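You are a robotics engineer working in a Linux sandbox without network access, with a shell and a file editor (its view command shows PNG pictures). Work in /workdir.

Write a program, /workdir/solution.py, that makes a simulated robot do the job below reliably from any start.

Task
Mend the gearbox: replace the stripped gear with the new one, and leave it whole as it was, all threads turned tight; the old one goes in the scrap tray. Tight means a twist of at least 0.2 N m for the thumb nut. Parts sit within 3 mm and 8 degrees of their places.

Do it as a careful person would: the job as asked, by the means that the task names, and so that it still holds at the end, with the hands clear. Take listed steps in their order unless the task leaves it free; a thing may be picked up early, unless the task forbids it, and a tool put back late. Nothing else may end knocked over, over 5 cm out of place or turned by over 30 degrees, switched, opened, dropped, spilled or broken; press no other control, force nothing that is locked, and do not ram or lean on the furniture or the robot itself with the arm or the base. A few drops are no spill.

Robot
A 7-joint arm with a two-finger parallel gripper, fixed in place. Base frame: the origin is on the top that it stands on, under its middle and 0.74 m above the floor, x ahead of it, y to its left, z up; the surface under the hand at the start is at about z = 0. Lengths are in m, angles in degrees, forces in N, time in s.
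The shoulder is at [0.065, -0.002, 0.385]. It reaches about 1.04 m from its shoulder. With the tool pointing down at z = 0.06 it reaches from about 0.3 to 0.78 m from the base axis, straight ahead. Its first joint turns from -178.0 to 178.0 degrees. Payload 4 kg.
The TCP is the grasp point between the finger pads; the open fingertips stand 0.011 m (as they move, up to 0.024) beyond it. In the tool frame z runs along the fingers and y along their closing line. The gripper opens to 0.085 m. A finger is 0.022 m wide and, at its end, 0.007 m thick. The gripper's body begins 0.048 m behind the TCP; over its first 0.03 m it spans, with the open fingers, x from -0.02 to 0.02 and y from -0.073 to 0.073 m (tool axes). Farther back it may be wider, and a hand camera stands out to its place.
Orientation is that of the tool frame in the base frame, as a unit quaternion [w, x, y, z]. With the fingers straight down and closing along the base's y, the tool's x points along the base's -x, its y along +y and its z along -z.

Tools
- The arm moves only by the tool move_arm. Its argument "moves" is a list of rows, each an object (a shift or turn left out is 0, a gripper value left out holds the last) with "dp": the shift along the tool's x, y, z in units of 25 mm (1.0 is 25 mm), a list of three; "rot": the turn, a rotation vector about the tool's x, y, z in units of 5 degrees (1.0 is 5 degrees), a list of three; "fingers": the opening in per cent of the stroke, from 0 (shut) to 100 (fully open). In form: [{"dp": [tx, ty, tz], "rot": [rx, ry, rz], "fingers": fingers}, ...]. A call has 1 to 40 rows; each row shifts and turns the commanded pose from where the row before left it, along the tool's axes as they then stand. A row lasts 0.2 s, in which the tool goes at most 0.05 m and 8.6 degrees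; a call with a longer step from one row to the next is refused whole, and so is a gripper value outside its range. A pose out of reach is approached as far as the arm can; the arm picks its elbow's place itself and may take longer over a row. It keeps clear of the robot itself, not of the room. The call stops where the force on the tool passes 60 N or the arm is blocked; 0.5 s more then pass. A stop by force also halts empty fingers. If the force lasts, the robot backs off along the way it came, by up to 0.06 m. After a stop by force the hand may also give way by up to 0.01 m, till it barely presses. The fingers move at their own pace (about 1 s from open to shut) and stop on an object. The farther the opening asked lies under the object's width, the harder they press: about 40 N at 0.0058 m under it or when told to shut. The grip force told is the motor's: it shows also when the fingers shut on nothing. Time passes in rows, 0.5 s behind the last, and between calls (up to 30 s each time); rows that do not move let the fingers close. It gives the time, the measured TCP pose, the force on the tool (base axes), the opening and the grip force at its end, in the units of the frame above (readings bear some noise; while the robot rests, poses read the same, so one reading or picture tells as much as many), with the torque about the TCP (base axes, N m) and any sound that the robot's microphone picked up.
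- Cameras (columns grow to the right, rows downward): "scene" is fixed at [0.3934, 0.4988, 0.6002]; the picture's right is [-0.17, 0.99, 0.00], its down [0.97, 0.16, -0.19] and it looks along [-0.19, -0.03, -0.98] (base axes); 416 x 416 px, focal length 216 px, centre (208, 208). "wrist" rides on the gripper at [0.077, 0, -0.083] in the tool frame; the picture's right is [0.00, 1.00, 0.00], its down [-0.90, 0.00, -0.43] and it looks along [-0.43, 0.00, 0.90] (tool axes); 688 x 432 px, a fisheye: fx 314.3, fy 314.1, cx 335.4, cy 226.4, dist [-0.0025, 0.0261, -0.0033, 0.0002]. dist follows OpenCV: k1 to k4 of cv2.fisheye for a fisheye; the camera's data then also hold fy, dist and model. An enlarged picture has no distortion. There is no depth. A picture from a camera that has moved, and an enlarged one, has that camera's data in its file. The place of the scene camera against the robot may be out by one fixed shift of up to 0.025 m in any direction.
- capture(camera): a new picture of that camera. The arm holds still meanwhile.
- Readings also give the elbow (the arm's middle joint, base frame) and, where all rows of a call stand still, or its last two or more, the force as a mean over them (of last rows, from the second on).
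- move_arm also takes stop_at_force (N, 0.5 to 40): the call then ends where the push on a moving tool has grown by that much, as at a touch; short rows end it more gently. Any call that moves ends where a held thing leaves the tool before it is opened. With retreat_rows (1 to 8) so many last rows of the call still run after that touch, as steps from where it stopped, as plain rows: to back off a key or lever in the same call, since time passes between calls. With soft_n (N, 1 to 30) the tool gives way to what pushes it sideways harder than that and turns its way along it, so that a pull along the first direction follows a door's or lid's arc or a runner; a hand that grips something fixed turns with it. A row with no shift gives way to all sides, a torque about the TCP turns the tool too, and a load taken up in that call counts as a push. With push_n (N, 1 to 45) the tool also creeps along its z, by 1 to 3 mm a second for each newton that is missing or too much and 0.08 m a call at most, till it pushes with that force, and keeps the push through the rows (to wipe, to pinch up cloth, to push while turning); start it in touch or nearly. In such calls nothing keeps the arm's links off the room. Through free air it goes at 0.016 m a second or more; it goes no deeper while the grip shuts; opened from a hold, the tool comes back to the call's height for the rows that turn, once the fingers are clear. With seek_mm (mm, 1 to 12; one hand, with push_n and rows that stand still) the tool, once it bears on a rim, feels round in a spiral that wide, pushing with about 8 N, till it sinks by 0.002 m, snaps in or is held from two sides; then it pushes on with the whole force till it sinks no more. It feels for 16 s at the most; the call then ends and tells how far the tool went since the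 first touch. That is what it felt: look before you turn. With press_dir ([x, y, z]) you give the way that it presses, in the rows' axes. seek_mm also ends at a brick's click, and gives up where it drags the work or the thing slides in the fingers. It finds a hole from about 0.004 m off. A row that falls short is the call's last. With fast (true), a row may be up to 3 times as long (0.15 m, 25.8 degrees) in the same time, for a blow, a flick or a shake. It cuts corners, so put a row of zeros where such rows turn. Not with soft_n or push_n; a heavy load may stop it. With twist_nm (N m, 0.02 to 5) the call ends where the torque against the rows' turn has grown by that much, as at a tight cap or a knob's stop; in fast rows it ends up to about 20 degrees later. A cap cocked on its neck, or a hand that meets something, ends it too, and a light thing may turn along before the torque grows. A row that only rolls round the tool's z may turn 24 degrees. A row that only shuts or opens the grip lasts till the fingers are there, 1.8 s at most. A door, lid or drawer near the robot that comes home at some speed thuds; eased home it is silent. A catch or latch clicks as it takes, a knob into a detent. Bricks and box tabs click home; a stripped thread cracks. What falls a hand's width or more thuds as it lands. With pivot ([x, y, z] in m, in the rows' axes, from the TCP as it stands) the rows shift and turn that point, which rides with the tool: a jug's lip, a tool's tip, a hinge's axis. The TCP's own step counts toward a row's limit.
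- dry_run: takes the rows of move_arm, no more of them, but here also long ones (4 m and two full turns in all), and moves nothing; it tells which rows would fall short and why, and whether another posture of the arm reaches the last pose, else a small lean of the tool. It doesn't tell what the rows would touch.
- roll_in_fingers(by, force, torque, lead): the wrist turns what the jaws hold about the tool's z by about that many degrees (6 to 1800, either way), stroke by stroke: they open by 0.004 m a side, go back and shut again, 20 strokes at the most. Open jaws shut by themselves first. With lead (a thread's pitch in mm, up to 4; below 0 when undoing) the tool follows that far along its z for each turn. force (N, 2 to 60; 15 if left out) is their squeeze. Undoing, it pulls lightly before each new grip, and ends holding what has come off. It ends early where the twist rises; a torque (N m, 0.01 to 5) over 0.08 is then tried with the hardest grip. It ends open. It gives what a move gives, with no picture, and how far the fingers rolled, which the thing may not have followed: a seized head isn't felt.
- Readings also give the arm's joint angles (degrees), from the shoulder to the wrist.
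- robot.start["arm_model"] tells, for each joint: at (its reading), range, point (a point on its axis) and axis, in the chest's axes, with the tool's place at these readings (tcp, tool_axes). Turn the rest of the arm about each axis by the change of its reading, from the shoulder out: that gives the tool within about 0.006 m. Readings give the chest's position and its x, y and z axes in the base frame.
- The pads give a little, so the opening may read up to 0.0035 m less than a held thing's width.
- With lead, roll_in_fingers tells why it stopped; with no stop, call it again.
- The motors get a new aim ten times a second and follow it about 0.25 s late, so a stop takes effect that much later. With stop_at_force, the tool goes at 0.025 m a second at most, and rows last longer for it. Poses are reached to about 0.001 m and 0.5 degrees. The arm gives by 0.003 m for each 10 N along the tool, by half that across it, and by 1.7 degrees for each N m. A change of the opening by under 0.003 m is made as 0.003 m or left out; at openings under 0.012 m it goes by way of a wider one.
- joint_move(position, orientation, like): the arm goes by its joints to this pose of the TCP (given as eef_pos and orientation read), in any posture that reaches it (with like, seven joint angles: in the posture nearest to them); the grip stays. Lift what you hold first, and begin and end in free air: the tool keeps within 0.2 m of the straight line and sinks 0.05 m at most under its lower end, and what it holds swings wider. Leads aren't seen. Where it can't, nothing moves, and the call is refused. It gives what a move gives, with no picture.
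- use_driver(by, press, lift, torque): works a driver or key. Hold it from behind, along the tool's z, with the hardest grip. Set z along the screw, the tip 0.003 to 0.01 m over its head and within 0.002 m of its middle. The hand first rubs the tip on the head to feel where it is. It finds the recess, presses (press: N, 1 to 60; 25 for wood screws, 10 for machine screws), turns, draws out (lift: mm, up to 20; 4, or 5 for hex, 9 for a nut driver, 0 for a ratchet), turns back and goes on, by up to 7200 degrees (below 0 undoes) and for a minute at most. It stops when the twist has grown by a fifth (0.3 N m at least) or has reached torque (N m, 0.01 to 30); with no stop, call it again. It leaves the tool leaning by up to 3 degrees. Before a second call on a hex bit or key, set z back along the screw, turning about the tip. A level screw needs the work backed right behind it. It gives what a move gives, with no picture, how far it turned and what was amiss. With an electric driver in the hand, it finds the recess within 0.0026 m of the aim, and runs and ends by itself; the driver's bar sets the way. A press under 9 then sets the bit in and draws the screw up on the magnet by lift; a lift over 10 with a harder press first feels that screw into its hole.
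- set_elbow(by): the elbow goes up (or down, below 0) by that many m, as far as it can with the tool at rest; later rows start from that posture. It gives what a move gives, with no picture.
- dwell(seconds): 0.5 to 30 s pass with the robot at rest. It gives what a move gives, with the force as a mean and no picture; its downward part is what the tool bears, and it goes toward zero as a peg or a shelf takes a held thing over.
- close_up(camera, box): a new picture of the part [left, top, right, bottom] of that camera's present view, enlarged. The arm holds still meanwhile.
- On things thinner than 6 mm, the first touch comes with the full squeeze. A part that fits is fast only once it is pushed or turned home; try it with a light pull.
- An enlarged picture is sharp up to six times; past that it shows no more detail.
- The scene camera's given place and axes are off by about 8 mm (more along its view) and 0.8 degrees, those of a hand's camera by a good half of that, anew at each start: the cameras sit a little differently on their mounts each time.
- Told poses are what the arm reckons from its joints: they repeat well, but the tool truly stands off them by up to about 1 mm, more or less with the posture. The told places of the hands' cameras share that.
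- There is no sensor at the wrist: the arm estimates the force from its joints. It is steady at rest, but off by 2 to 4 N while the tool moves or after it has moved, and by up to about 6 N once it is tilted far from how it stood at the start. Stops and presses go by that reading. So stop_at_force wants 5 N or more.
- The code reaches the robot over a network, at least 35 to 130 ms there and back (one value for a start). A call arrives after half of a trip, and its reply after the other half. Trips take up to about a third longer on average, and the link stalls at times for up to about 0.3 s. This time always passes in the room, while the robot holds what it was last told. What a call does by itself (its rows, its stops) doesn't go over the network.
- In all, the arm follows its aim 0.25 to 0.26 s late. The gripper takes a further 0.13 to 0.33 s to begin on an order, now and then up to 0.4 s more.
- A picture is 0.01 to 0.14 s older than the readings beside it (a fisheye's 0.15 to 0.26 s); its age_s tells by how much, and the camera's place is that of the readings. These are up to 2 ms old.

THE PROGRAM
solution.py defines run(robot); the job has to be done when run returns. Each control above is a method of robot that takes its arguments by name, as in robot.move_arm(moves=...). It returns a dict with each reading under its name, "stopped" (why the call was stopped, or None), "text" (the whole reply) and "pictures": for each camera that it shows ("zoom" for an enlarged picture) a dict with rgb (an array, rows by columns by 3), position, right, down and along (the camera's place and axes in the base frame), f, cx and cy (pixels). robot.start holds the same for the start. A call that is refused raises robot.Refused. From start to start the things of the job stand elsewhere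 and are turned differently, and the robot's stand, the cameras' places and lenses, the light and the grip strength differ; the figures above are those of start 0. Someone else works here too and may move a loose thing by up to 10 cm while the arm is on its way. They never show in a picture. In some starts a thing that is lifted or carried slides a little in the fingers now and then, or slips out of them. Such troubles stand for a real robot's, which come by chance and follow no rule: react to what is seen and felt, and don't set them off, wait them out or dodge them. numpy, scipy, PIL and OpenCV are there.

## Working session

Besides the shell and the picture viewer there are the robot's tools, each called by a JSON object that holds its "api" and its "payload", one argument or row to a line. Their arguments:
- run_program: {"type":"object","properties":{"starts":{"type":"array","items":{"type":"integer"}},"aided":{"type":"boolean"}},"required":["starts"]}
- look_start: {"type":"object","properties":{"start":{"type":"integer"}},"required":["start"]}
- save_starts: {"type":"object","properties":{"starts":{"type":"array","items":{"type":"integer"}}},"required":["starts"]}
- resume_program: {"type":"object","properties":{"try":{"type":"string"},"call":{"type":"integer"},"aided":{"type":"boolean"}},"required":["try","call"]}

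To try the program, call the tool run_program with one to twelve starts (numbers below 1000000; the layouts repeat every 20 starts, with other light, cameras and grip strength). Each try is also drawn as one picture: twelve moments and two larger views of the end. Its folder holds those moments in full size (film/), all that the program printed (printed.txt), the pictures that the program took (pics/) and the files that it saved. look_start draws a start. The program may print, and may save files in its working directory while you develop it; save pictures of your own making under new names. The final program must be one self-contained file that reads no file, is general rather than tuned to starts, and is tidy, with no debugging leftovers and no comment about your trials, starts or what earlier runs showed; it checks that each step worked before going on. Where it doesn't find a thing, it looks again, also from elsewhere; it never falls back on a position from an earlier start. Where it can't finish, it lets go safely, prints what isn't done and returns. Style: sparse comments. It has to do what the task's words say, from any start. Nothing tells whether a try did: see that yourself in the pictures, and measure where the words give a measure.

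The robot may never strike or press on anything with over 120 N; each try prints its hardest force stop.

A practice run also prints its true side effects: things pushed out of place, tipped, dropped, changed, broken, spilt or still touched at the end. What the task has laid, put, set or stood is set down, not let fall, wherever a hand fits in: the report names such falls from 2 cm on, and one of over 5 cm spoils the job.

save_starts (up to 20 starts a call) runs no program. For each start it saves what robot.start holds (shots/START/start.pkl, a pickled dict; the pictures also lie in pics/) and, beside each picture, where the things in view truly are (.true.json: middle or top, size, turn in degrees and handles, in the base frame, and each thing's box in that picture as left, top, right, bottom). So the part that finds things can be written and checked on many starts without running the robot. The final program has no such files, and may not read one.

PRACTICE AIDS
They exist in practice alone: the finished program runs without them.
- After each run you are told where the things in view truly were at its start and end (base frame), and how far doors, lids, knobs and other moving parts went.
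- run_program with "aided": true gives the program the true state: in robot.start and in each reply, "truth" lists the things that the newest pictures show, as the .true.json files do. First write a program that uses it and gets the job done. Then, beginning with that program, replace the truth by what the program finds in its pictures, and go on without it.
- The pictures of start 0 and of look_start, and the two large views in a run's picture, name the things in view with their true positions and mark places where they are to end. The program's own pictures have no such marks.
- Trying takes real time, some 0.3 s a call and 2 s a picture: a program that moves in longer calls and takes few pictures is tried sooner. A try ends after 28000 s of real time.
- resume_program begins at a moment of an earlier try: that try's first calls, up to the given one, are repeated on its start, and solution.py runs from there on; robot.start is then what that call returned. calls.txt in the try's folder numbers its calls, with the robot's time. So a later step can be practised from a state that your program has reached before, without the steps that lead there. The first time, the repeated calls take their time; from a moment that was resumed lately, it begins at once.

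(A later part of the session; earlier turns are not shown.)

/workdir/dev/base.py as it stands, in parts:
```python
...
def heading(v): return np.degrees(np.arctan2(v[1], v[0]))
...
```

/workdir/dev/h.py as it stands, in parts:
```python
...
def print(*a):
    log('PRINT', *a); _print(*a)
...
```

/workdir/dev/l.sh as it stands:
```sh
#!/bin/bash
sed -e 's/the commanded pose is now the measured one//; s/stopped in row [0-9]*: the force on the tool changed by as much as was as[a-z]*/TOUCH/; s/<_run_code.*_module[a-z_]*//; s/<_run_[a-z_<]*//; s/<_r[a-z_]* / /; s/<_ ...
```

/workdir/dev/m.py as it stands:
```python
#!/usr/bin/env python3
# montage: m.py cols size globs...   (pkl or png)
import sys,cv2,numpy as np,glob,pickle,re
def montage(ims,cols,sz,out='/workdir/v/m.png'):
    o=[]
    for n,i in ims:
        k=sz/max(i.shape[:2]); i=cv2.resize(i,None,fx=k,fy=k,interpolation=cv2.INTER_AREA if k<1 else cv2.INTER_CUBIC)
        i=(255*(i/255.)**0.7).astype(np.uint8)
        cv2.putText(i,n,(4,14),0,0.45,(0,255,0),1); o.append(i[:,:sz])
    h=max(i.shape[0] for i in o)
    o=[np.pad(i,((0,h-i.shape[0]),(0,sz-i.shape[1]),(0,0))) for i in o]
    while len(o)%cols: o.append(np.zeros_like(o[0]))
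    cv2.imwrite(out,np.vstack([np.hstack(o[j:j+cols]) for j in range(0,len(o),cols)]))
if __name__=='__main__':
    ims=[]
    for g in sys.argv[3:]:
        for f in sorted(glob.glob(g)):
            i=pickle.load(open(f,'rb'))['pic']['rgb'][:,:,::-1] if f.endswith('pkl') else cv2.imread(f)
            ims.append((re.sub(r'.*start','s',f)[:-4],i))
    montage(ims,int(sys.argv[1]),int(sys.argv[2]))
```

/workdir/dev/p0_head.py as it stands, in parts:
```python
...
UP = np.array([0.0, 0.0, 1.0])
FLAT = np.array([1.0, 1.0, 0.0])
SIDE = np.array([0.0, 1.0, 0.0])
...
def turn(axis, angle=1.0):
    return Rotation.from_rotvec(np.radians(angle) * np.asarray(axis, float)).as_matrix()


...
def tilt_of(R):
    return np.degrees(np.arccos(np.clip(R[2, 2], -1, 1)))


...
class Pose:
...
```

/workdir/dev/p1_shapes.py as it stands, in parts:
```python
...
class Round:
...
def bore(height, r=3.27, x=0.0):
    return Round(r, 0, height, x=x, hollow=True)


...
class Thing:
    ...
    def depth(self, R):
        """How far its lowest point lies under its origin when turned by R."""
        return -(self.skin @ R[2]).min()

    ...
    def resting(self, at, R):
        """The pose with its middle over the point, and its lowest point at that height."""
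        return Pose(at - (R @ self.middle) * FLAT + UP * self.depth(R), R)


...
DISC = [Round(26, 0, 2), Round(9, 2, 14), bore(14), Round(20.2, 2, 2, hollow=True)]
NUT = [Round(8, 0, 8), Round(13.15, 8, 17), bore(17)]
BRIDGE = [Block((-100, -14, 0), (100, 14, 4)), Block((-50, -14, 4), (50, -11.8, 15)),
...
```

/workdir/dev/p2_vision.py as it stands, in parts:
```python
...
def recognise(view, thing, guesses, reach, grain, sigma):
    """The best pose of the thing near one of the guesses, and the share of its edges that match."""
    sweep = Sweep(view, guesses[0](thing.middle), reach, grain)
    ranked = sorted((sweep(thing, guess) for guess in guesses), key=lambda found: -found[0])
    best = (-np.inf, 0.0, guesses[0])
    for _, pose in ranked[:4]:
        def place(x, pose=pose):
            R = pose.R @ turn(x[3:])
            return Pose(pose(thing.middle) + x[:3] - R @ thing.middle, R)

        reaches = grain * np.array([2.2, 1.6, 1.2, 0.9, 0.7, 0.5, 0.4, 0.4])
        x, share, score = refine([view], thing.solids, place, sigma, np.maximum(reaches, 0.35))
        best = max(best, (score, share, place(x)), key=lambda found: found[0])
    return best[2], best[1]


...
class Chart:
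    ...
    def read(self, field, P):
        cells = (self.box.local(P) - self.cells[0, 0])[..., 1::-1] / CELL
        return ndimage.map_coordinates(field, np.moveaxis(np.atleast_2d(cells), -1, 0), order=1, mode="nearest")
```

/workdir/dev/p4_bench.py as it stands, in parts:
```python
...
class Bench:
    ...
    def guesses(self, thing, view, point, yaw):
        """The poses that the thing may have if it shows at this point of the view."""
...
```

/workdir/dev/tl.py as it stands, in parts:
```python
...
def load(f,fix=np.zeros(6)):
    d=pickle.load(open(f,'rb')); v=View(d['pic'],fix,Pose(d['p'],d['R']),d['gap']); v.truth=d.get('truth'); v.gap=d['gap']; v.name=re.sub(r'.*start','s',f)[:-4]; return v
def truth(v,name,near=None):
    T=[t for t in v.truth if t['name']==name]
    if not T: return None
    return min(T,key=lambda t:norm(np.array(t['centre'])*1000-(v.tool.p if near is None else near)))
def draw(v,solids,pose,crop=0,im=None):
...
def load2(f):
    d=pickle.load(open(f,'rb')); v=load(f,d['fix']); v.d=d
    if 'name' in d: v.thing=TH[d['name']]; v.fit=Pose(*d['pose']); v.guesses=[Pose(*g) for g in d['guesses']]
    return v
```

```bash
cd /workdir; n=$(grep -n "PRINT thumb nut: it slipped" runs/013_start16/log.txt | head -1 | cut -d: -f1); sed -n "$((n-3)),\$p" runs/013_start16/log.txt | dev/l.sh | grep -v -E "wind_up|^[0-9]+ [0-9]+ screw_on|overlook|grip<" | cut -c1-175 | sed -e 's/<fetch[a-z_<]*//; s/Mz [-0-9.]* //; s/dguess \[[^]]*\] //; s/{.stop_at_force.: /{/'
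```

```text
287 579 rise<lift<pick {22} p [26.9 -411.2 145.3] F [-0.2, -0.5, 0.2] gap 26.9 q [-95 36 0 112 0 31 4] 
288 580 travel<hover<mount p [120.2 -413.1 146.7] F [-1.7, -2.3, 1.2] gap 0.0 q [-82 36 -1 111 1 32 0] stopped in row 5: the held thing left the tool; the commanded po
PRINT thumb nut: it slipped out of the fingers
289 582 grip p [120.6 -412.9 146.6] F [-2.0, -1.8, 1.6] gap 38.9 q [-82 36 -1 111 1 32 0] 
 SEE 37 spot thumb nut share 0.48 [-105.3 -352.1 -0.6] tilt 5 ERR [6.1 -3.7 -1.1] tilt 180 yaw -145.0 0.3s
294 588 travel<pick p [-106.7 -350.9 144.1] F [-2.3, -0.7, -0.9] gap 51.3 q [-113 34 2 117 -3 28 28] 
295 590 travel<pick p [-106.2 -350.8 72.2] F [-1.4, -0.6, 0.3] gap 51.3 q [-114 45 1 118 -4 17 29] 
 SEE 38 confirm thumb nut share 0.49 [-110.4 -349.8 -4.5] tilt 2 ERR [1.4 -1.5 -5.] tilt 180 yaw -145.0 0.1s
297 591 pick p [-110. -349.6 60.9] F [0.5, -0.6, -1.7] gap 51.3 q [-115 46 1 118 -4 15 29] 
298 593 pick {12} p [-110.8 -350.1 26.1] F [-1.1, 0.2, -1.2] gap 51.3 q [-115 51 1 117 -4 11 29] 
300 600 rise<lift<pick {22} p [-110.2 -349.5 149.3] F [-1.9, -1.5, -2.4] gap 26.9 q [-115 34 1 116 -1 29 27] 
301 603 travel<hover<mount p [127.7 -413. 150.6] F [-2.3, -0.2, -1.5] gap 26.9 q [-78 36 3 111 -3 33 3] 
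 SEE 39 inspect thumb nut share 0.42 [128.5 -413. 119.8] tilt 6 ERR [1.4 -1.2 -4.7] tilt 180 yaw -135.0 0.3s
303 604 hover<mount p [127. -415.9 136.8] F [-0.8, -0.1, 0.1] gap 26.9 q [-78 40 3 105 -3 39 3] 
304 606 descend<mount {8} p [126.9 -417.5 119.6] F [0.1, -3.5, 0.7] gap 26.9 q [-78 42 3 105 -3 37 3] 
PRINT thumb nut: the thumb nut doesn't get tight
 SEE 41 spot thumb nut share 0.45 [127.3 -412.5 105.3] tilt 174 ERR [0.8 0.7 -1.1] tilt 180 yaw 60.0 0.8s
360 830 travel<pick p [127.7 -413. 152.5] F [0.0, 0.5, -0.7] gap 50.4 q [-71 36 13 111 -14 33 4] 
 SEE 42 confirm thumb nut share 0.36 [127.5 -413.4 108.5] tilt 174 ERR [0.6 -0.3 2.] tilt 180 yaw 60.0 0.1s
362 831 pick p [128.1 -414.3 146.1] F [-1.7, 0.5, -0.5] gap 50.4 q [-71 37 13 111 -14 33 4] 
363 833 pick {12} p [127.9 -414.3 110.1] F [0.0, -0.5, -0.5] gap 50.4 q [-73 41 11 112 -16 27 5] 
365 837 rise<lift<pick {22} p [128.5 -413.7 144.3] F [-1.3, -0.4, -1.8] gap 27.1 q [-71 37 13 111 -14 33 4] 
366 840 travel<hover<park p [27.7 -389.5 145.] F [-0.8, -1.8, -0.8] gap 27.1 q [-98 34 -10 118 24 27 87] 
367 842 travel<hover<park p [28.3 -389.6 79.3] F [-2.3, 1.0, -0.9] gap 27.1 q [-93 43 -4 119 28 16 82] 
 SEE 43 inspect thumb nut share 0.40 [22.9 -391.2 69.2] tilt 178 ERR [-3.8 -1.1 -5.3] tilt 174 yaw 171.0 0.3s
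369 843 hover<park p [32.4 -387.9 72.2] F [-1.2, -1.1, -1.1] gap 27.1 q [-92 44 -3 120 29 15 81] 
370 847 descend<park {6} p [32.6 -387.7 24.8] F [-0.8, -1.1, -0.3] gap 27.1 q [-89 52 1 119 30 7 79] TOUCH 
372 850 rise<let_go<park p [33. -387.5 69.6] F [-1.1, 0.0, -1.3] gap 43.7 q [-92 45 -2 120 29 14 81] 
373 851 rise<travel<pick p [33.5 -387.2 144.2] F [-1.5, 0.3, -1.0] gap 43.7 q [-98 34 -11 118 25 27 85] 
374 856 travel<pick p [20.6 -378. 143.9] F [-1.9, -2.5, -5.4] gap 50.4 q [-175 81 -39 142 47 -33 63] 
375 858 travel<pick p [21. -377.2 67.6] F [-1.8, -2.6, -3.7] gap 50.4 q [-172 90 -30 135 57 -37 62] 
376 860 set_elbow raise_elbow<pick {'by': 0.3} p [20.7 -377.2 67.9] F [-2.8, -3.2, -4.8] gap 50.8 q [-151 82 -8 136 67 -63 44] ['out of reach, approached as far 
 SEE 44 confirm thumb nut share 0.34 [32.4 -389.3 10.6] tilt 178 ERR [1.5 -1.5 -6.9] tilt 180 yaw 171.0 0.1s
378 861 pick p [25.9 -378. 54.2] F [-3.3, -2.4, -3.4] gap 50.4 q [-151 85 -8 134 67 -64 44] 
379 863 pick {12} p [25.3 -377.6 19.6] F [-2.9, -2.4, -3.5] gap 50.4 q [-151 89 -8 130 68 -64 45] 
381 870 rise<lift<pick {22} p [25.4 -377.8 144.7] F [-3.1, -3.0, -5.0] gap 26.9 q [-151 69 -11 144 66 -62 39] 
382 874 travel<hover<park p [-1.7 -385.4 145.5] F [0.8, 0.3, 0.8] gap 26.9 q [-91 47 -5 95 19 62 18] 
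383 876 travel<hover<park p [-2.6 -384.6 84.8] F [-1.1, 0.5, -0.1] gap 26.9 q [-90 54 -3 95 20 55 16] 
 SEE 45 inspect thumb nut share 0.36 [-3.5 -381.4 78.2] tilt 106 ERR [0.9 0.3 2.8] tilt 88 yaw -144.0 0.3s
385 877 hover<park p [-6.6 -381. 63.1] F [0.6, -0.8, 2.3] gap 26.9 q [-84 66 0 80 20 73 15] 
386 880 descend<park {6} p [-7.5 -381.4 41.8] F [-3.4, -1.4, 0.9] gap 26.9 q [-84 69 0 79 20 72 15] TOUCH 
PRINT thumb nut: the place for the thumb nut isn't free
387 884 rise<lift {22} p [-6.2 -380.3 144.5] F [0.2, 0.1, 1.3] gap 26.9 q [-84 57 0 82 19 80 18] 
388 888 travel<hover<park p [53.1 -345.9 144.8] F [-3.4, -2.4, -2.7] gap 26.9 q [-166 63 -49 138 33 -5 63] 
389 889 travel<hover<park p [53. -346.1 80.5] F [-2.8, -1.6, -3.1] gap 26.9 q [-162 72 -39 136 37 -13 67] 
390 892 set_elbow raise_elbow<hover<park {'by': 0.3} p [52.7 -347.2 80.5] F [-2.8, -1.7, -3.6] gap 26.9 q [-141 61 -12 136 72 -37 28] ['out of reach, approached 
 SEE 46 inspect thumb nut share 0.39 [62.8 -354.7 64.4] tilt 163 ERR [1.9 -1. -9.7] tilt 162 yaw -166.0 0.4s
392 894 hover<park p [44.2 -339.4 73.9] F [-4.0, -3.1, -5.2] gap 26.9 q [-155 75 -11 128 95 -47 25] 
393 897 descend<park {6} p [44.4 -339. 23.2] F [-2.2, -1.3, -4.0] gap 26.9 q [-154 83 -9 123 94 -48 28] 
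PRINT thumb nut: the place for the thumb nut isn't free
394 902 rise<lift {22} p [43.9 -338.6 147.5] F [-3.3, -4.0, -5.5] gap 26.9 q [-155 63 -12 134 98 -49 17] 
395 907 travel<hover<park p [-2.1 -326.6 149.3] F [-0.1, -0.9, 0.9] gap 26.9 q [-55 52 51 109 155 -56 -117] 
396 909 travel<hover<park p [-1.5 -326.2 89.3] F [-0.7, -0.2, 1.1] gap 26.9 q [-58 58 46 109 150 -49 -115] 
397 910 set_elbow raise_elbow<hover<park {'by': 0.3} p [-1.5 -326.3 89.5] F [0.8, 0.1, 1.5] gap 26.9 q [-72 51 23 109 175 -43 -140] ['out of reach, approached a
 SEE 47 inspect thumb nut share 0.38 [-2.5 -322.7 78.] tilt 91 ERR [0.7 1.3 0.9] tilt 89 yaw -145.0 0.4s
399 914 hover<park p [-2.8 -325.1 84.1] F [-0.8, -1.6, -1.0] gap 26.9 q [-59 50 28 145 176 22 -61] ['out of reach, approached as far as the arm can: row 13 (row
400 920 hover<park p [5. -327.5 81.4] F [-0.8, -1.7, -1.4] gap 0.0 q [-126 87 -76 144 111 102 28] stopped in row 1: the held thing left the tool; the commanded 
PRINT thumb nut: it slipped out of the fingers
401 922 grip p [5. -327.6 81.4] F [-0.9, -1.8, -1.3] gap 38.9 q [-126 87 -76 144 111 102 27] 
 SEE 49 spot thumb nut share 0.45 [77.5 -262.2 -1.6] tilt 1 ERR [3.5 -5. -2.1] tilt 180 yaw -86.0 0.3s
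407 934 travel<pick p [78.4 -261. 144.] F [-1.8, -1.1, 0.8] gap 51.3 q [-101 28 -19 139 34 16 20] 
408 936 travel<pick p [78.7 -261.9 71.] F [-1.5, -0.3, -0.9] gap 51.3 q [-82 42 5 141 41 -5 14] 
 SEE 50 confirm thumb nut share 0.48 [77. -257.5 -5.8] tilt 6 ERR [2.4 0.2 -6.4] tilt 180 yaw -86.0 0.1s
410 937 pick p [76. -256.4 61.1] F [0.0, 0.2, -0.2] gap 51.3 q [-80 45 8 142 41 -9 15] 
411 939 pick {12} p [76.4 -256.4 26.] F [0.0, -0.3, 0.1] gap 51.3 q [-75 53 15 142 41 -18 14] 
413 946 rise<lift<pick {22} p [77.1 -256.2 150.6] F [-2.8, -1.0, -1.7] gap 26.9 q [-103 27 -22 139 36 17 18] 
414 949 travel<hover<mount p [126.9 -414.2 151.5] F [-0.5, -1.2, -0.3] gap 26.9 q [-91 37 -14 110 15 34 -14] 
 SEE 51 inspect thumb nut share 0.40 [127.9 -414.8 121.1] tilt 6 ERR [0.8 -0.9 -4.5] tilt 180 yaw -136.0 0.3s
416 950 hover<mount p [126.5 -415.8 136.7] F [-0.7, 0.0, -0.5] gap 26.9 q [-90 42 -14 103 14 42 -13] 
417 952 descend<mount {8} p [126.8 -417.4 120.4] F [-1.0, -3.4, 0.4] gap 26.9 q [-90 44 -14 103 14 40 -13] 
448 1076 roll_in_fingers screw_on<_so<mount {'by': 60, 'force': 40, 'torque': 0.3, 'lead': 1.0} p [126.1 -413.7 116.2] F [-0.9, -1.3, -0.3] gap 40.7 q [-49 49 48 113 
455 1106 roll_in_fingers screw_on<_so<mount {'by': 60, 'force': 40, 'torque': 0.3, 'lead': 1.0} p [126.3 -413.9 116.3] F [-0.4, -0.7, -0.9] gap 40.7 q [-61 42 29 113 
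461 1136 roll_in_fingers screw_on<_so<mount {'by': 60, 'force': 40, 'torque': 0.3, 'lead': 1.0} p [125.3 -413.5 115.8] F [1.6, -1.5, -0.1] gap 39.6 q [-50 48 46 113 -5
468 1166 roll_in_fingers screw_on<_so<mount {'by': 60, 'force': 40, 'torque': 0.3, 'lead': 1.0} p [125.7 -413.5 116.7] F [-0.4, -0.6, -2.2] gap 39.6 q [-49 49 47 113 -5
PRINT thumb nut: the thumb nut doesn't get tight
 SEE 53 spot thumb nut share 0.43 [127.5 -412.7 105.6] tilt 174 ERR [0.7 0.5 -0.8] tilt 180 yaw 61.0 0.5s
478 1189 travel<pick p [127.6 -412.9 153.1] F [0.4, 0.4, -1.8] gap 50.4 q [-65 37 21 111 -21 35 11] 
479 1190 set_elbow raise_elbow<pick {'by': 0.3} p [127.7 -413.2 153.3] F [0.8, 0.2, -0.6] gap 50.4 q [-75 35 7 111 -7 33 -1] ['out of reach, approached as far as
 SEE 54 confirm thumb nut share 0.38 [127.2 -413.6 109.5] tilt 175 ERR [0.4 -0.4 3.] tilt 180 yaw 61.0 0.1s
481 1192 pick p [127.4 -414.2 146.9] F [-0.4, 0.3, -1.4] gap 50.4 q [-76 36 7 110 -8 33 -1] 
482 1194 pick {12} p [127.9 -414.5 111.5] F [-1.0, -0.8, -0.5] gap 50.4 q [-76 41 6 112 -9 27 0] 
484 1197 rise<lift<pick {22} p [128.2 -414.9 144.3] F [-2.7, -0.4, -1.8] gap 26.9 q [-75 37 7 111 -8 32 -1] 
485 1202 travel<hover<park p [17. -478.8 143.5] F [-0.9, -0.6, -3.1] gap 26.9 q [-112 44 -28 102 37 38 116] 
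486 1204 travel<hover<park p [18.2 -478.6 79.1] F [1.0, -0.6, -1.6] gap 26.9 q [-108 50 -22 104 42 29 110] 
487 1205 set_elbow raise_elbow<hover<park {'by': 0.3} p [18. -478.7 79.1] F [0.0, -1.3, -0.4] gap 26.9 q [-105 49 -18 104 36 27 116] ['out of reach, approached 
 SEE 55 inspect thumb nut share 0.38 [13.9 -484.4 67.3] tilt 177 ERR [-2.8 -4. -6.2] tilt 175 yaw -153.0 0.2s
489 1206 hover<park p [20.8 -473.2 73.4] F [0.8, 0.6, -0.9] gap 26.9 q [-99 48 -11 108 40 20 109] 
490 1209 descend<park {6} p [21.9 -474.8 40.2] F [-1.0, -1.2, 2.0] gap 0.0 q [-96 52 -7 108 42 16 107] stopped in row 10: the held thing left the
PRINT thumb nut: it slipped out of the fingers
491 1210 grip p [21.9 -474.7 40.2] F [-2.8, -0.2, -2.0] gap 38.9 q [-96 52 -7 108 42 16 107] 
PRINT Stopped: the thumb nut can't be managed.
492 1212 rise<withdraw p [20.7 -473.5 248.8] F [-0.5, -1.5, -1.3] gap 38.9 q [-110 30 -27 101 26 46 124] 
PRINT Not done: fitting the thumb nut; fitting the thumb nut; checking the scrap tray.
```

```bash
cd /workdir
cat > dev/t6.py <<'E'
exec(open('/workdir/dev/tl.py').read())
ims=[]
for g in sys.argv[3:]:
  raw=g.endswith('!'); g=g.rstrip('!')
  for f in sorted(glob.glob('runs/'+g+'*pkl')):
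    v=load2(f); 
    if 'name' in v.d:
        n,i=draw(v,v.thing.solids,v.fit,60) if not raw else (v.name,v.rgb[:,:,::-1].copy()); ims.append((n+' %.2f'%v.d['share'],i))
    else: ims.append((v.name,v.rgb[:,:,::-1].copy()))
montage(ims,int(sys.argv[1]),int(sys.argv[2]))
E
python3 dev/t6.py 4 420 013_start16/037! 013_start16/038! 013_start16/039! 013_start16/042! 013_start16/043! 013_start16/044! 013_start16/045! 013_start16/046!
```

```text
(no output)
```

View /workdir/v/m.png

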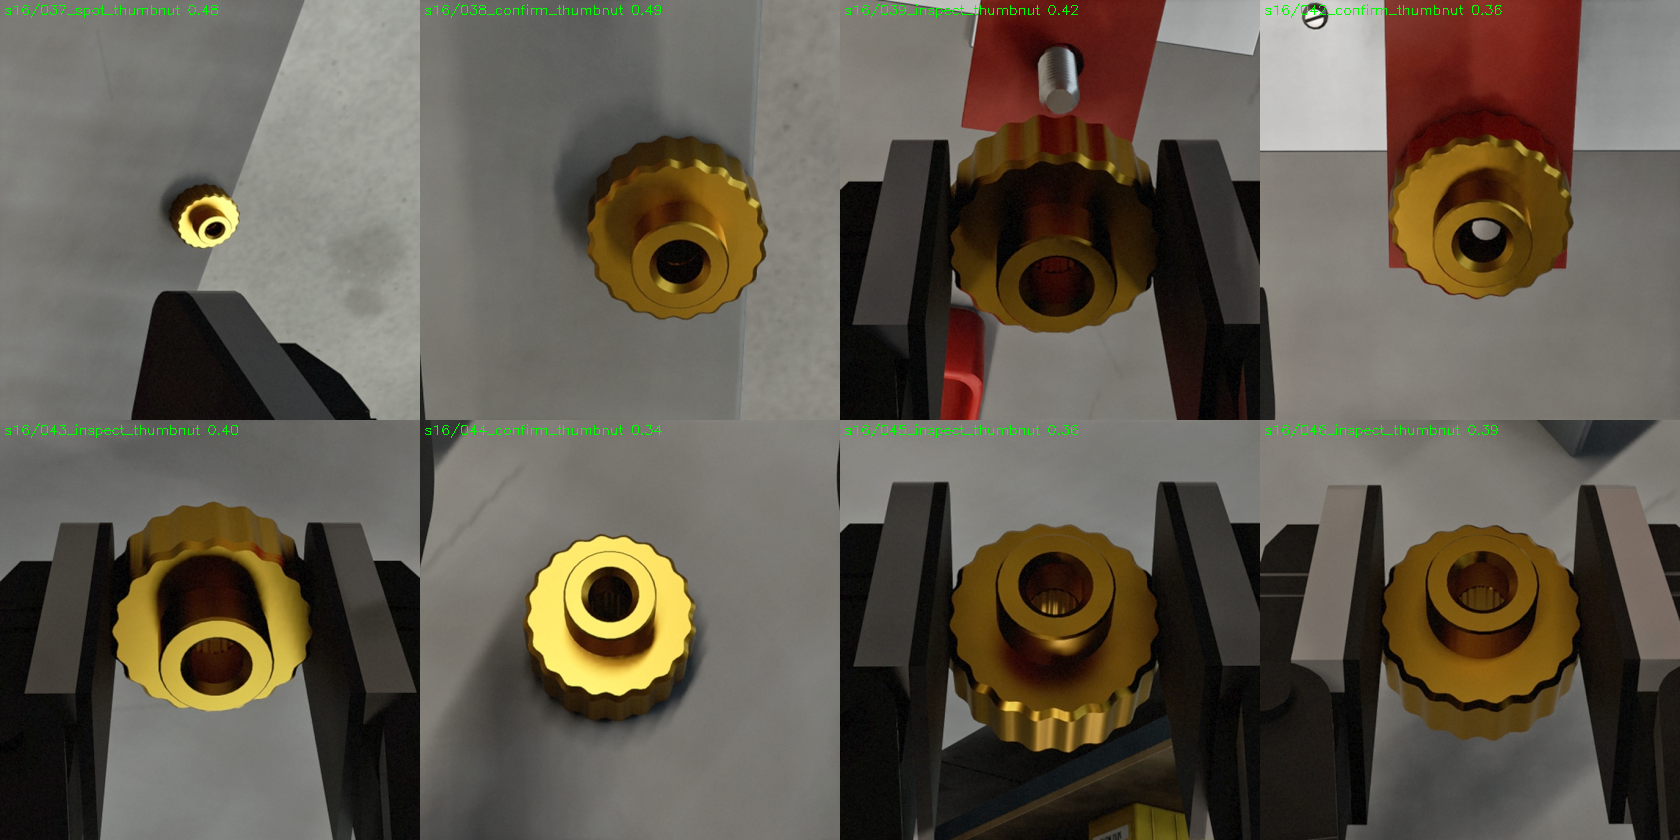

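```bash
cd /workdir; cat > dev/t11.py <<'E'
exec(open('/workdir/dev/tl.py').read())
V=[load2(glob.glob(f'runs/013_start{g}*')[0]) for g in ['16/038','16/042','16/044','16/050','3/045','16/039','16/043','16/051']]
def model(rc,h,rm,rh=13.15): return [Round(rc,0,h),Round(rh,h,17),Round(rm,0,0,hollow=True),Round(3.27,17,17,hollow=True)]
def fit(v,sol):
    t=truth(v,'thumb nut',v.fit.p); c=np.array(t['centre'])*1000; R=turn(SIDE,180)
    th=Thing('n',sol,'yellow',(0,0,11)); g=Pose(c+UP*8.5,R)
    p,s=recognise(v,th,[g],4,0.5,[3,3,1,1,1,1]); return p,s,p(th.middle)-c
for rc,h,rm in [(7,8,4.2),(6.75,8,4.2),(7,8,3.9),(7,8,4.5),(7,9,4.2),(7,10,4.2),(7,7,4.2)]:
    F=[fit(v,model(rc,h,rm)) for v in V]; print(rc,h,rm,np.array([f[1] for f in F]),np.mean([f[2] for f in F],0))
sol=model(7,9,4.2)
montage([draw(v,sol,fit(v,sol)[0],40) for v in V],4,420)
E
python3 dev/t11.py
```

```text
7 8 4.2 [0.61 0.59 0.6  0.59 0.62 0.5  0.45 0.53] [0.48 0.48 0.03]
6.75 8 4.2 [0.6  0.56 0.64 0.65 0.62 0.52 0.44 0.54] [0.42 0.42 0.23]
7 8 3.9 [0.56 0.53 0.52 0.5  0.58 0.47 0.43 0.47] [ 0.43  0.45 -0.12]
7 8 4.5 [0.63 0.56 0.58 0.59 0.63 0.54 0.45 0.57] [ 0.4   0.54 -0.32]
7 9 4.2 [0.55 0.57 0.55 0.56 0.54 0.47 0.44 0.47] [ 0.46  0.6  -0.04]
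7 10 4.2 [0.41 0.44 0.48 0.44 0.42 0.43 0.41 0.44] [ 0.46  0.7  -0.15]
7 7 4.2 [0.6  0.57 0.56 0.58 0.62 0.47 0.52 0.48] [ 0.49  0.51 -0.1 ]
```

View /workdir/v/m.png

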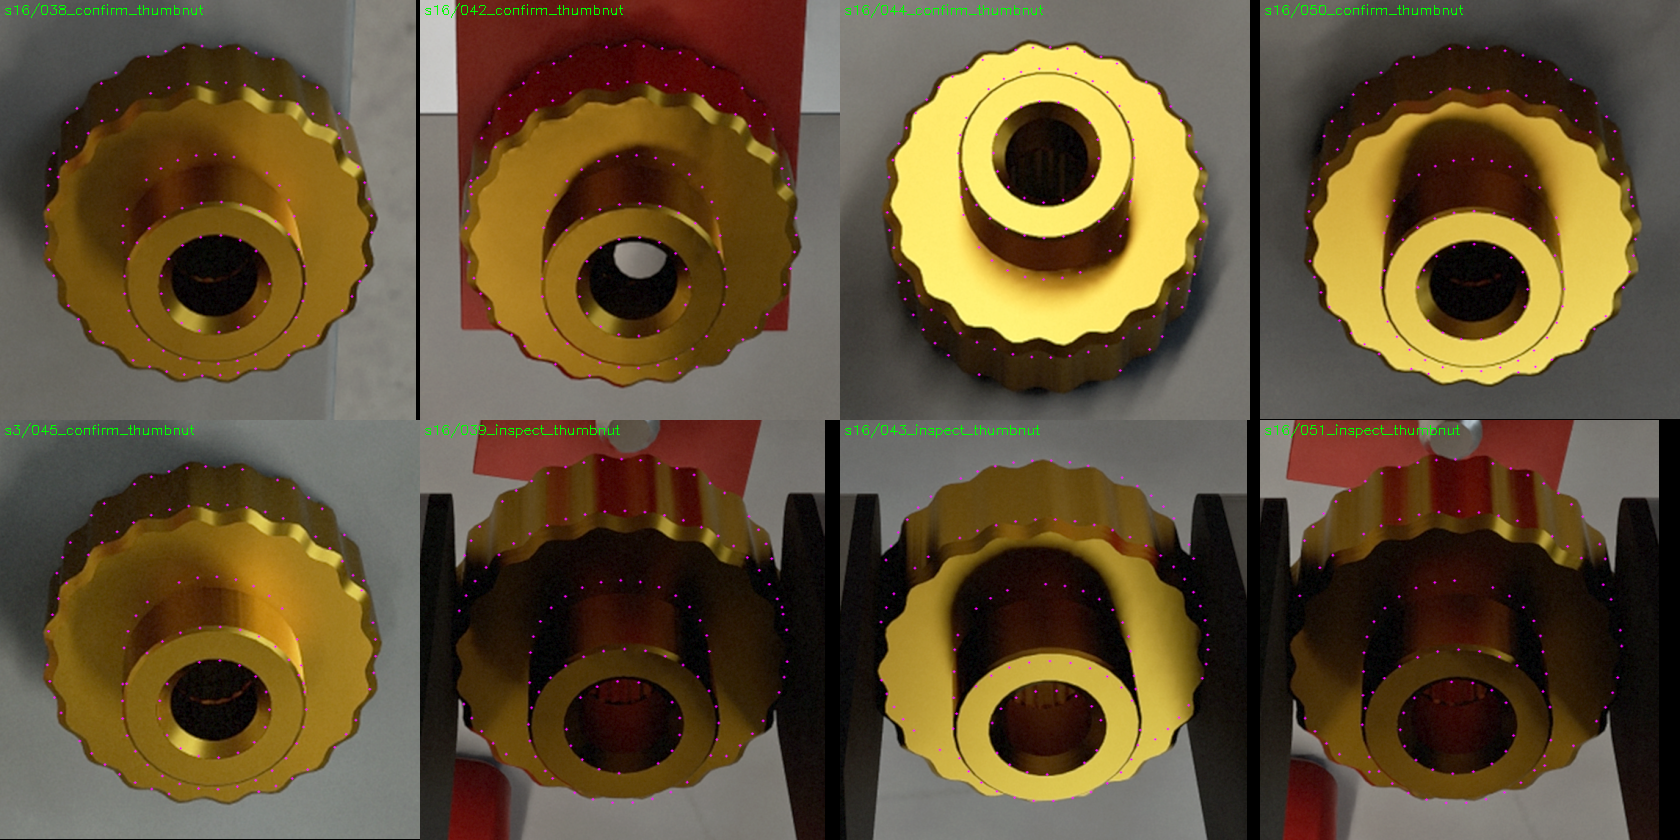

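```bash
cd /workdir; python3 - <<'E'
s=open('dev/p1_shapes.py').read()
s=s.replace("NUT = [Round(8, 0, 8), Round(13.15, 8, 17), bore(17)]","NUT = [Round(6.9, 0, 8), Round(13.15, 8, 17), bore(0, 4.3), Round(3.27, 17, 17, hollow=True)]")
open('dev/p1_shapes.py','w').write(s)
s=open('dev/p2_vision.py').read()
s=s.replace('''    best = (-np.inf, 0.0, guesses[0])
    for _, pose in ranked[:4]:
''','''    stances = [round(tilt_of(pose.R) / 30) for _, pose in ranked]
    best = (-np.inf, 0.0, guesses[0])
    for _, pose in (ranked[i] for i, stance in enumerate(stances) if i < 3 or stance not in stances[:i]):
''')
open('dev/p2_vision.py','w').write(s)
E
cat > dev/t12.py <<'E'
exec(open('/workdir/dev/tl.py').read())
_ref=refine
def refine(*a,**k):
    r=_ref(*a,**k); S.append((round(tilt_of(a[2](r[0]).R)),round(r[1],2),round(r[2],1))); return r
for g in sys.argv[1:]:
  for f in sorted(glob.glob(g)):
    v=load2(f); r,gr,sg=v.d['args']; th=v.thing; t=truth(v,{'bridge':'bearing bridge'}.get(th.name,th.name),v.fit.p)
    if t is None: continue
    S=[]; G=v.guesses
    if 'spot' not in f:
        g0=G[0]; z=g0.p[2]-th.depth(g0.R); m=g0(th.middle)
        G=[g0,th.resting(m*FLAT+UP*z,g0.R@turn(SIDE,180))]
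    p,s=recognise(v,th,G,r,gr,sg)
    up=max([x for x in S if x[0]<20],key=lambda x:x[2],default=None); dn=max([x for x in S if x[0]>160],key=lambda x:x[2],default=None)
    print(v.name[:20],'true',t['tilt'],'->',round(tilt_of(p.R)),'up',[float(x) for x in up[1:]] if up else '','dn',[float(x) for x in dn[1:]] if dn else '','BAD' if abs(t['tilt']-tilt_of(p.R))>20 else '')
E
python3 dev/t12.py 'runs/013_start*/*spot_thumb*' 'runs/013_start16/*confirm_thumb*' 'runs/013_start3/*confirm_thumb*' 'runs/013_start15/*confirm_thumb*' 'runs/013_start[46]/*spot_blue*' 'runs/013_start6/*confirm_[be][ln]*'
```

```text
s0/035_spot_thumbnut true 0 -> 1 up [0.62, 5.1] dn [0.31, 2.0] 
s15/011_spot_thumbnu true 49 -> 51 up [0.3, 1.5] dn [0.28, 1.6] 
s16/037_spot_thumbnu true 180 -> 180 up [0.54, 4.2] dn [0.59, 5.6] 
s16/041_spot_thumbnu true 180 -> 178 up [0.44, 3.0] dn [0.63, 6.2] 
s16/049_spot_thumbnu true 180 -> 180 up [0.47, 3.5] dn [0.56, 5.2] 
s16/053_spot_thumbnu true 180 -> 178 up [0.42, 2.8] dn [0.64, 6.2] 
s3/013_spot_thumbnut true 180 -> 180 up [0.57, 4.5] dn [0.65, 6.4] 
s3/042_spot_thumbnut true 180 -> 180 up [0.51, 3.9] dn [0.63, 6.2] 
s3/044_spot_thumbnut true 180 -> 180 up [0.48, 3.5] dn [0.62, 6.1] 
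s3/048_spot_thumbnut true 180 -> 179 up [0.43, 2.9] dn [0.67, 6.6] 
s4/012_spot_thumbnut true 0 -> 2 up [0.64, 5.2] dn [0.34, 2.5] 
s7/039_spot_thumbnut true 0 -> 2 up [0.61, 5.0] dn [0.33, 2.4] 
s16/035_confirm_thum true 0 -> 1 up [0.59, 4.8] dn [0.32, 2.1] 
s16/038_confirm_thum true 180 -> 180 up [0.49, 3.7] dn [0.62, 6.0] 
s16/042_confirm_thum true 180 -> 177 up [0.45, 3.2] dn [0.52, 4.7] 
s16/044_confirm_thum true 180 -> 180 up [0.48, 3.4] dn [0.62, 5.8] 
s16/050_confirm_thum true 180 -> 179 up [0.48, 3.5] dn [0.65, 6.2] 
s16/054_confirm_thum true 180 -> 178 up [0.45, 3.2] dn [0.59, 5.5] 
s3/014_confirm_thumb true 180 -> 180 up [0.53, 4.0] dn [0.63, 6.1] 
s3/040_confirm_thumb true 180 -> 179 up [0.51, 3.7] dn [0.6, 5.8] 
s3/045_confirm_thumb true 180 -> 179 up [0.5, 3.7] dn [0.63, 6.1] 
s3/049_confirm_thumb true 180 -> 179 up [0.5, 3.7] dn [0.63, 6.2] 
s15/012_confirm_thum true 49 -> 51 up  dn  
s15/038_confirm_thum true 0 -> 1 up [0.62, 5.0] dn [0.34, 2.4] 
s15/042_confirm_thum true 0 -> 1 up [0.64, 5.1] dn [0.32, 2.2] 
s15/043_confirm_thum true 0 -> 2 up [0.59, 4.8] dn [0.28, 1.6] 
s15/047_confirm_thum true 0 -> 1 up [0.63, 5.1] dn [0.34, 2.4] 
s4/019_spot_bluegear true 0 -> 0 up [0.49, 7.3] dn [0.22, 1.1] 
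s6/028_spot_bluegear true 0 -> 0 up [0.62, 10.0] dn [0.32, 2.5] 
s6/023_confirm_black true 0 -> 0 up [0.63, 11.1] dn [0.09, -0.9] 
s6/025_confirm_black true 0 -> 0 up [0.52, 8.6] dn [0.15, 0.0] 
s6/026_confirm_blueg true 0 -> 0 up [0.68, 10.8] dn [0.33, 2.6] 
s6/029_confirm_blueg true 0 -> 0 up [0.68, 11.0] dn [0.33, 2.6] 
s6/031_confirm_blueg true 0 -> 0 up [0.62, 9.7] dn [0.37, 3.1] 
s6/032_confirm_encod true 0 -> 1 up [0.7, 10.0] dn [0.64, 6.2] 
s6/034_confirm_encod true 0 -> 0 up [0.74, 10.6] dn [0.31, 2.0] 
```

```bash
cd /workdir; cat > dev/t13.py <<'E'
exec(open('/workdir/dev/tl.py').read())
for q in ([26,55,60,99,-56,60,-98],[-38,58,-51,97,56,53,99],[-91,29,-15,74,-172,-76,173],[65.0, 29.2, -6.7, 90.6, 3.7, 60.5, 107.3]):
  for s3 in (1,-1):
    for s5 in (1,-1):
      for s7 in (1,-1):
        R=turn(UP,q[0])@turn(SIDE,q[1])@turn(UP,s3*q[2])@turn(SIDE,q[3])@turn(UP,s5*q[4])@turn(SIDE,q[5])@turn(UP,s7*q[6]+180)
        if tilt_of(-R)<3: print(q,s3,s5,s7,round(heading(R[:,0])))
d=pickle.load(open('shots/0/start.pkl','rb')); print(np.round(d['arm_model']['axis'],2)); print(d['arm_model']['range'])
E
python3 dev/t13.py; grep -n "def posture" -A28 dev/base.py | head -60
```

```text
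[26, 55, 60, 99, -56, 60, -98] 1 1 1 -156
[26, 55, 60, 99, -56, 60, -98] 1 1 -1 8
[26, 55, 60, 99, -56, 60, -98] -1 -1 1 44
[26, 55, 60, 99, -56, 60, -98] -1 -1 -1 -152
[-38, 58, -51, 97, 56, 53, 99] 1 1 1 149
[-38, 58, -51, 97, 56, 53, 99] 1 1 -1 -13
[-38, 58, -51, 97, 56, 53, 99] -1 -1 1 -63
[-38, 58, -51, 97, 56, 53, 99] -1 -1 -1 135
[-91, 29, -15, 74, -172, -76, 173] 1 1 1 -99
[-91, 29, -15, 74, -172, -76, 173] 1 1 -1 -113
[-91, 29, -15, 74, -172, -76, 173] -1 -1 1 -69
[-91, 29, -15, 74, -172, -76, 173] -1 -1 -1 -83
[65.0, 29.2, -6.7, 90.6, 3.7, 60.5, 107.3] 1 1 1 -50
[65.0, 29.2, -6.7, 90.6, 3.7, 60.5, 107.3] 1 1 -1 165
[65.0, 29.2, -6.7, 90.6, 3.7, 60.5, 107.3] -1 -1 1 -35
[65.0, 29.2, -6.7, 90.6, 3.7, 60.5, 107.3] -1 -1 -1 180
[[ 0.    0.    1.  ]
 [-0.91  0.42  0.  ]
 [-0.21 -0.44 -0.87]
 [-0.94  0.33  0.06]
 [-0.26 -0.83  0.49]
 [-0.95  0.3   0.  ]
 [ 0.    0.    1.  ]]
[[-175.0, 175.0], [-126.0, 126.0], [-175.0, 175.0], [2.0, 145.0], [-175.0, 175.0], [-117.0, 117.0], [-175.0, 175.0]]
87:def posture(a, p, R):
88-    z = R[:, 2]; w = p - 309.5 * z - a.axis - [0, 0, 385]
89-    az = heading(w); r = np.hypot(w[0], w[1]); d = np.linalg.norm(w)
90-    q4 = np.degrees(np.arccos(np.clip((d * d - 420.8 ** 2 - 314.3 ** 2) / (2 * 420.8 * 314.3), -1, 1)))
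91-    q2 = np.degrees(np.arctan2(r, w[2]) - np.arctan2(314.3 * np.sin(np.radians(q4)), 420.8 + 314.3 * np.cos(np.radians(q4))))
92-    lean = np.degrees(np.arcsin(z @ turn(UP, az)[:, 0]))
93-    return [az, q2, 0, q4, 0, 180 - lean - q2 - q4, wrap(a.yaw(R) - az)]
94-def jgo(a, p, R, like=None):
95-    x, y, z, w = Rotation.from_matrix(R).as_quat()
96-    like = posture(a, p, R) if like is None else like
97-    try:
98-        o = a.read(a.robot.joint_move(position=(p / 1000).tolist(), orientation=[w, x, y, z], like=[float(v) for v in like]))
99-        log(f"{o['t']:.1f}", 'jgo err', np.round(a.p - p, 1), np.round(rotvec(R.T @ a.R), 2), 'F', o['ft_force'], a.q, np.round(like), o['stopped'] or '')
100-    except a.robot.Refused as e:
101-        log('refused', e)
102-def fine(a, p, R, n=3, tol=0.2):
103-    for i in range(n):
104-        a.read(a.robot.move_arm(moves=a.path(p, R, 20) + [{}]))
105-        e, r = a.p - p, rotvec(R.T @ a.R)
106-        log(f"{a.o['t']:.1f}", ' fine', np.round(e, 1), np.round(r, 2))
107-        if np.abs(e).max() <= tol and np.abs(r).max() < 0.2: break
```

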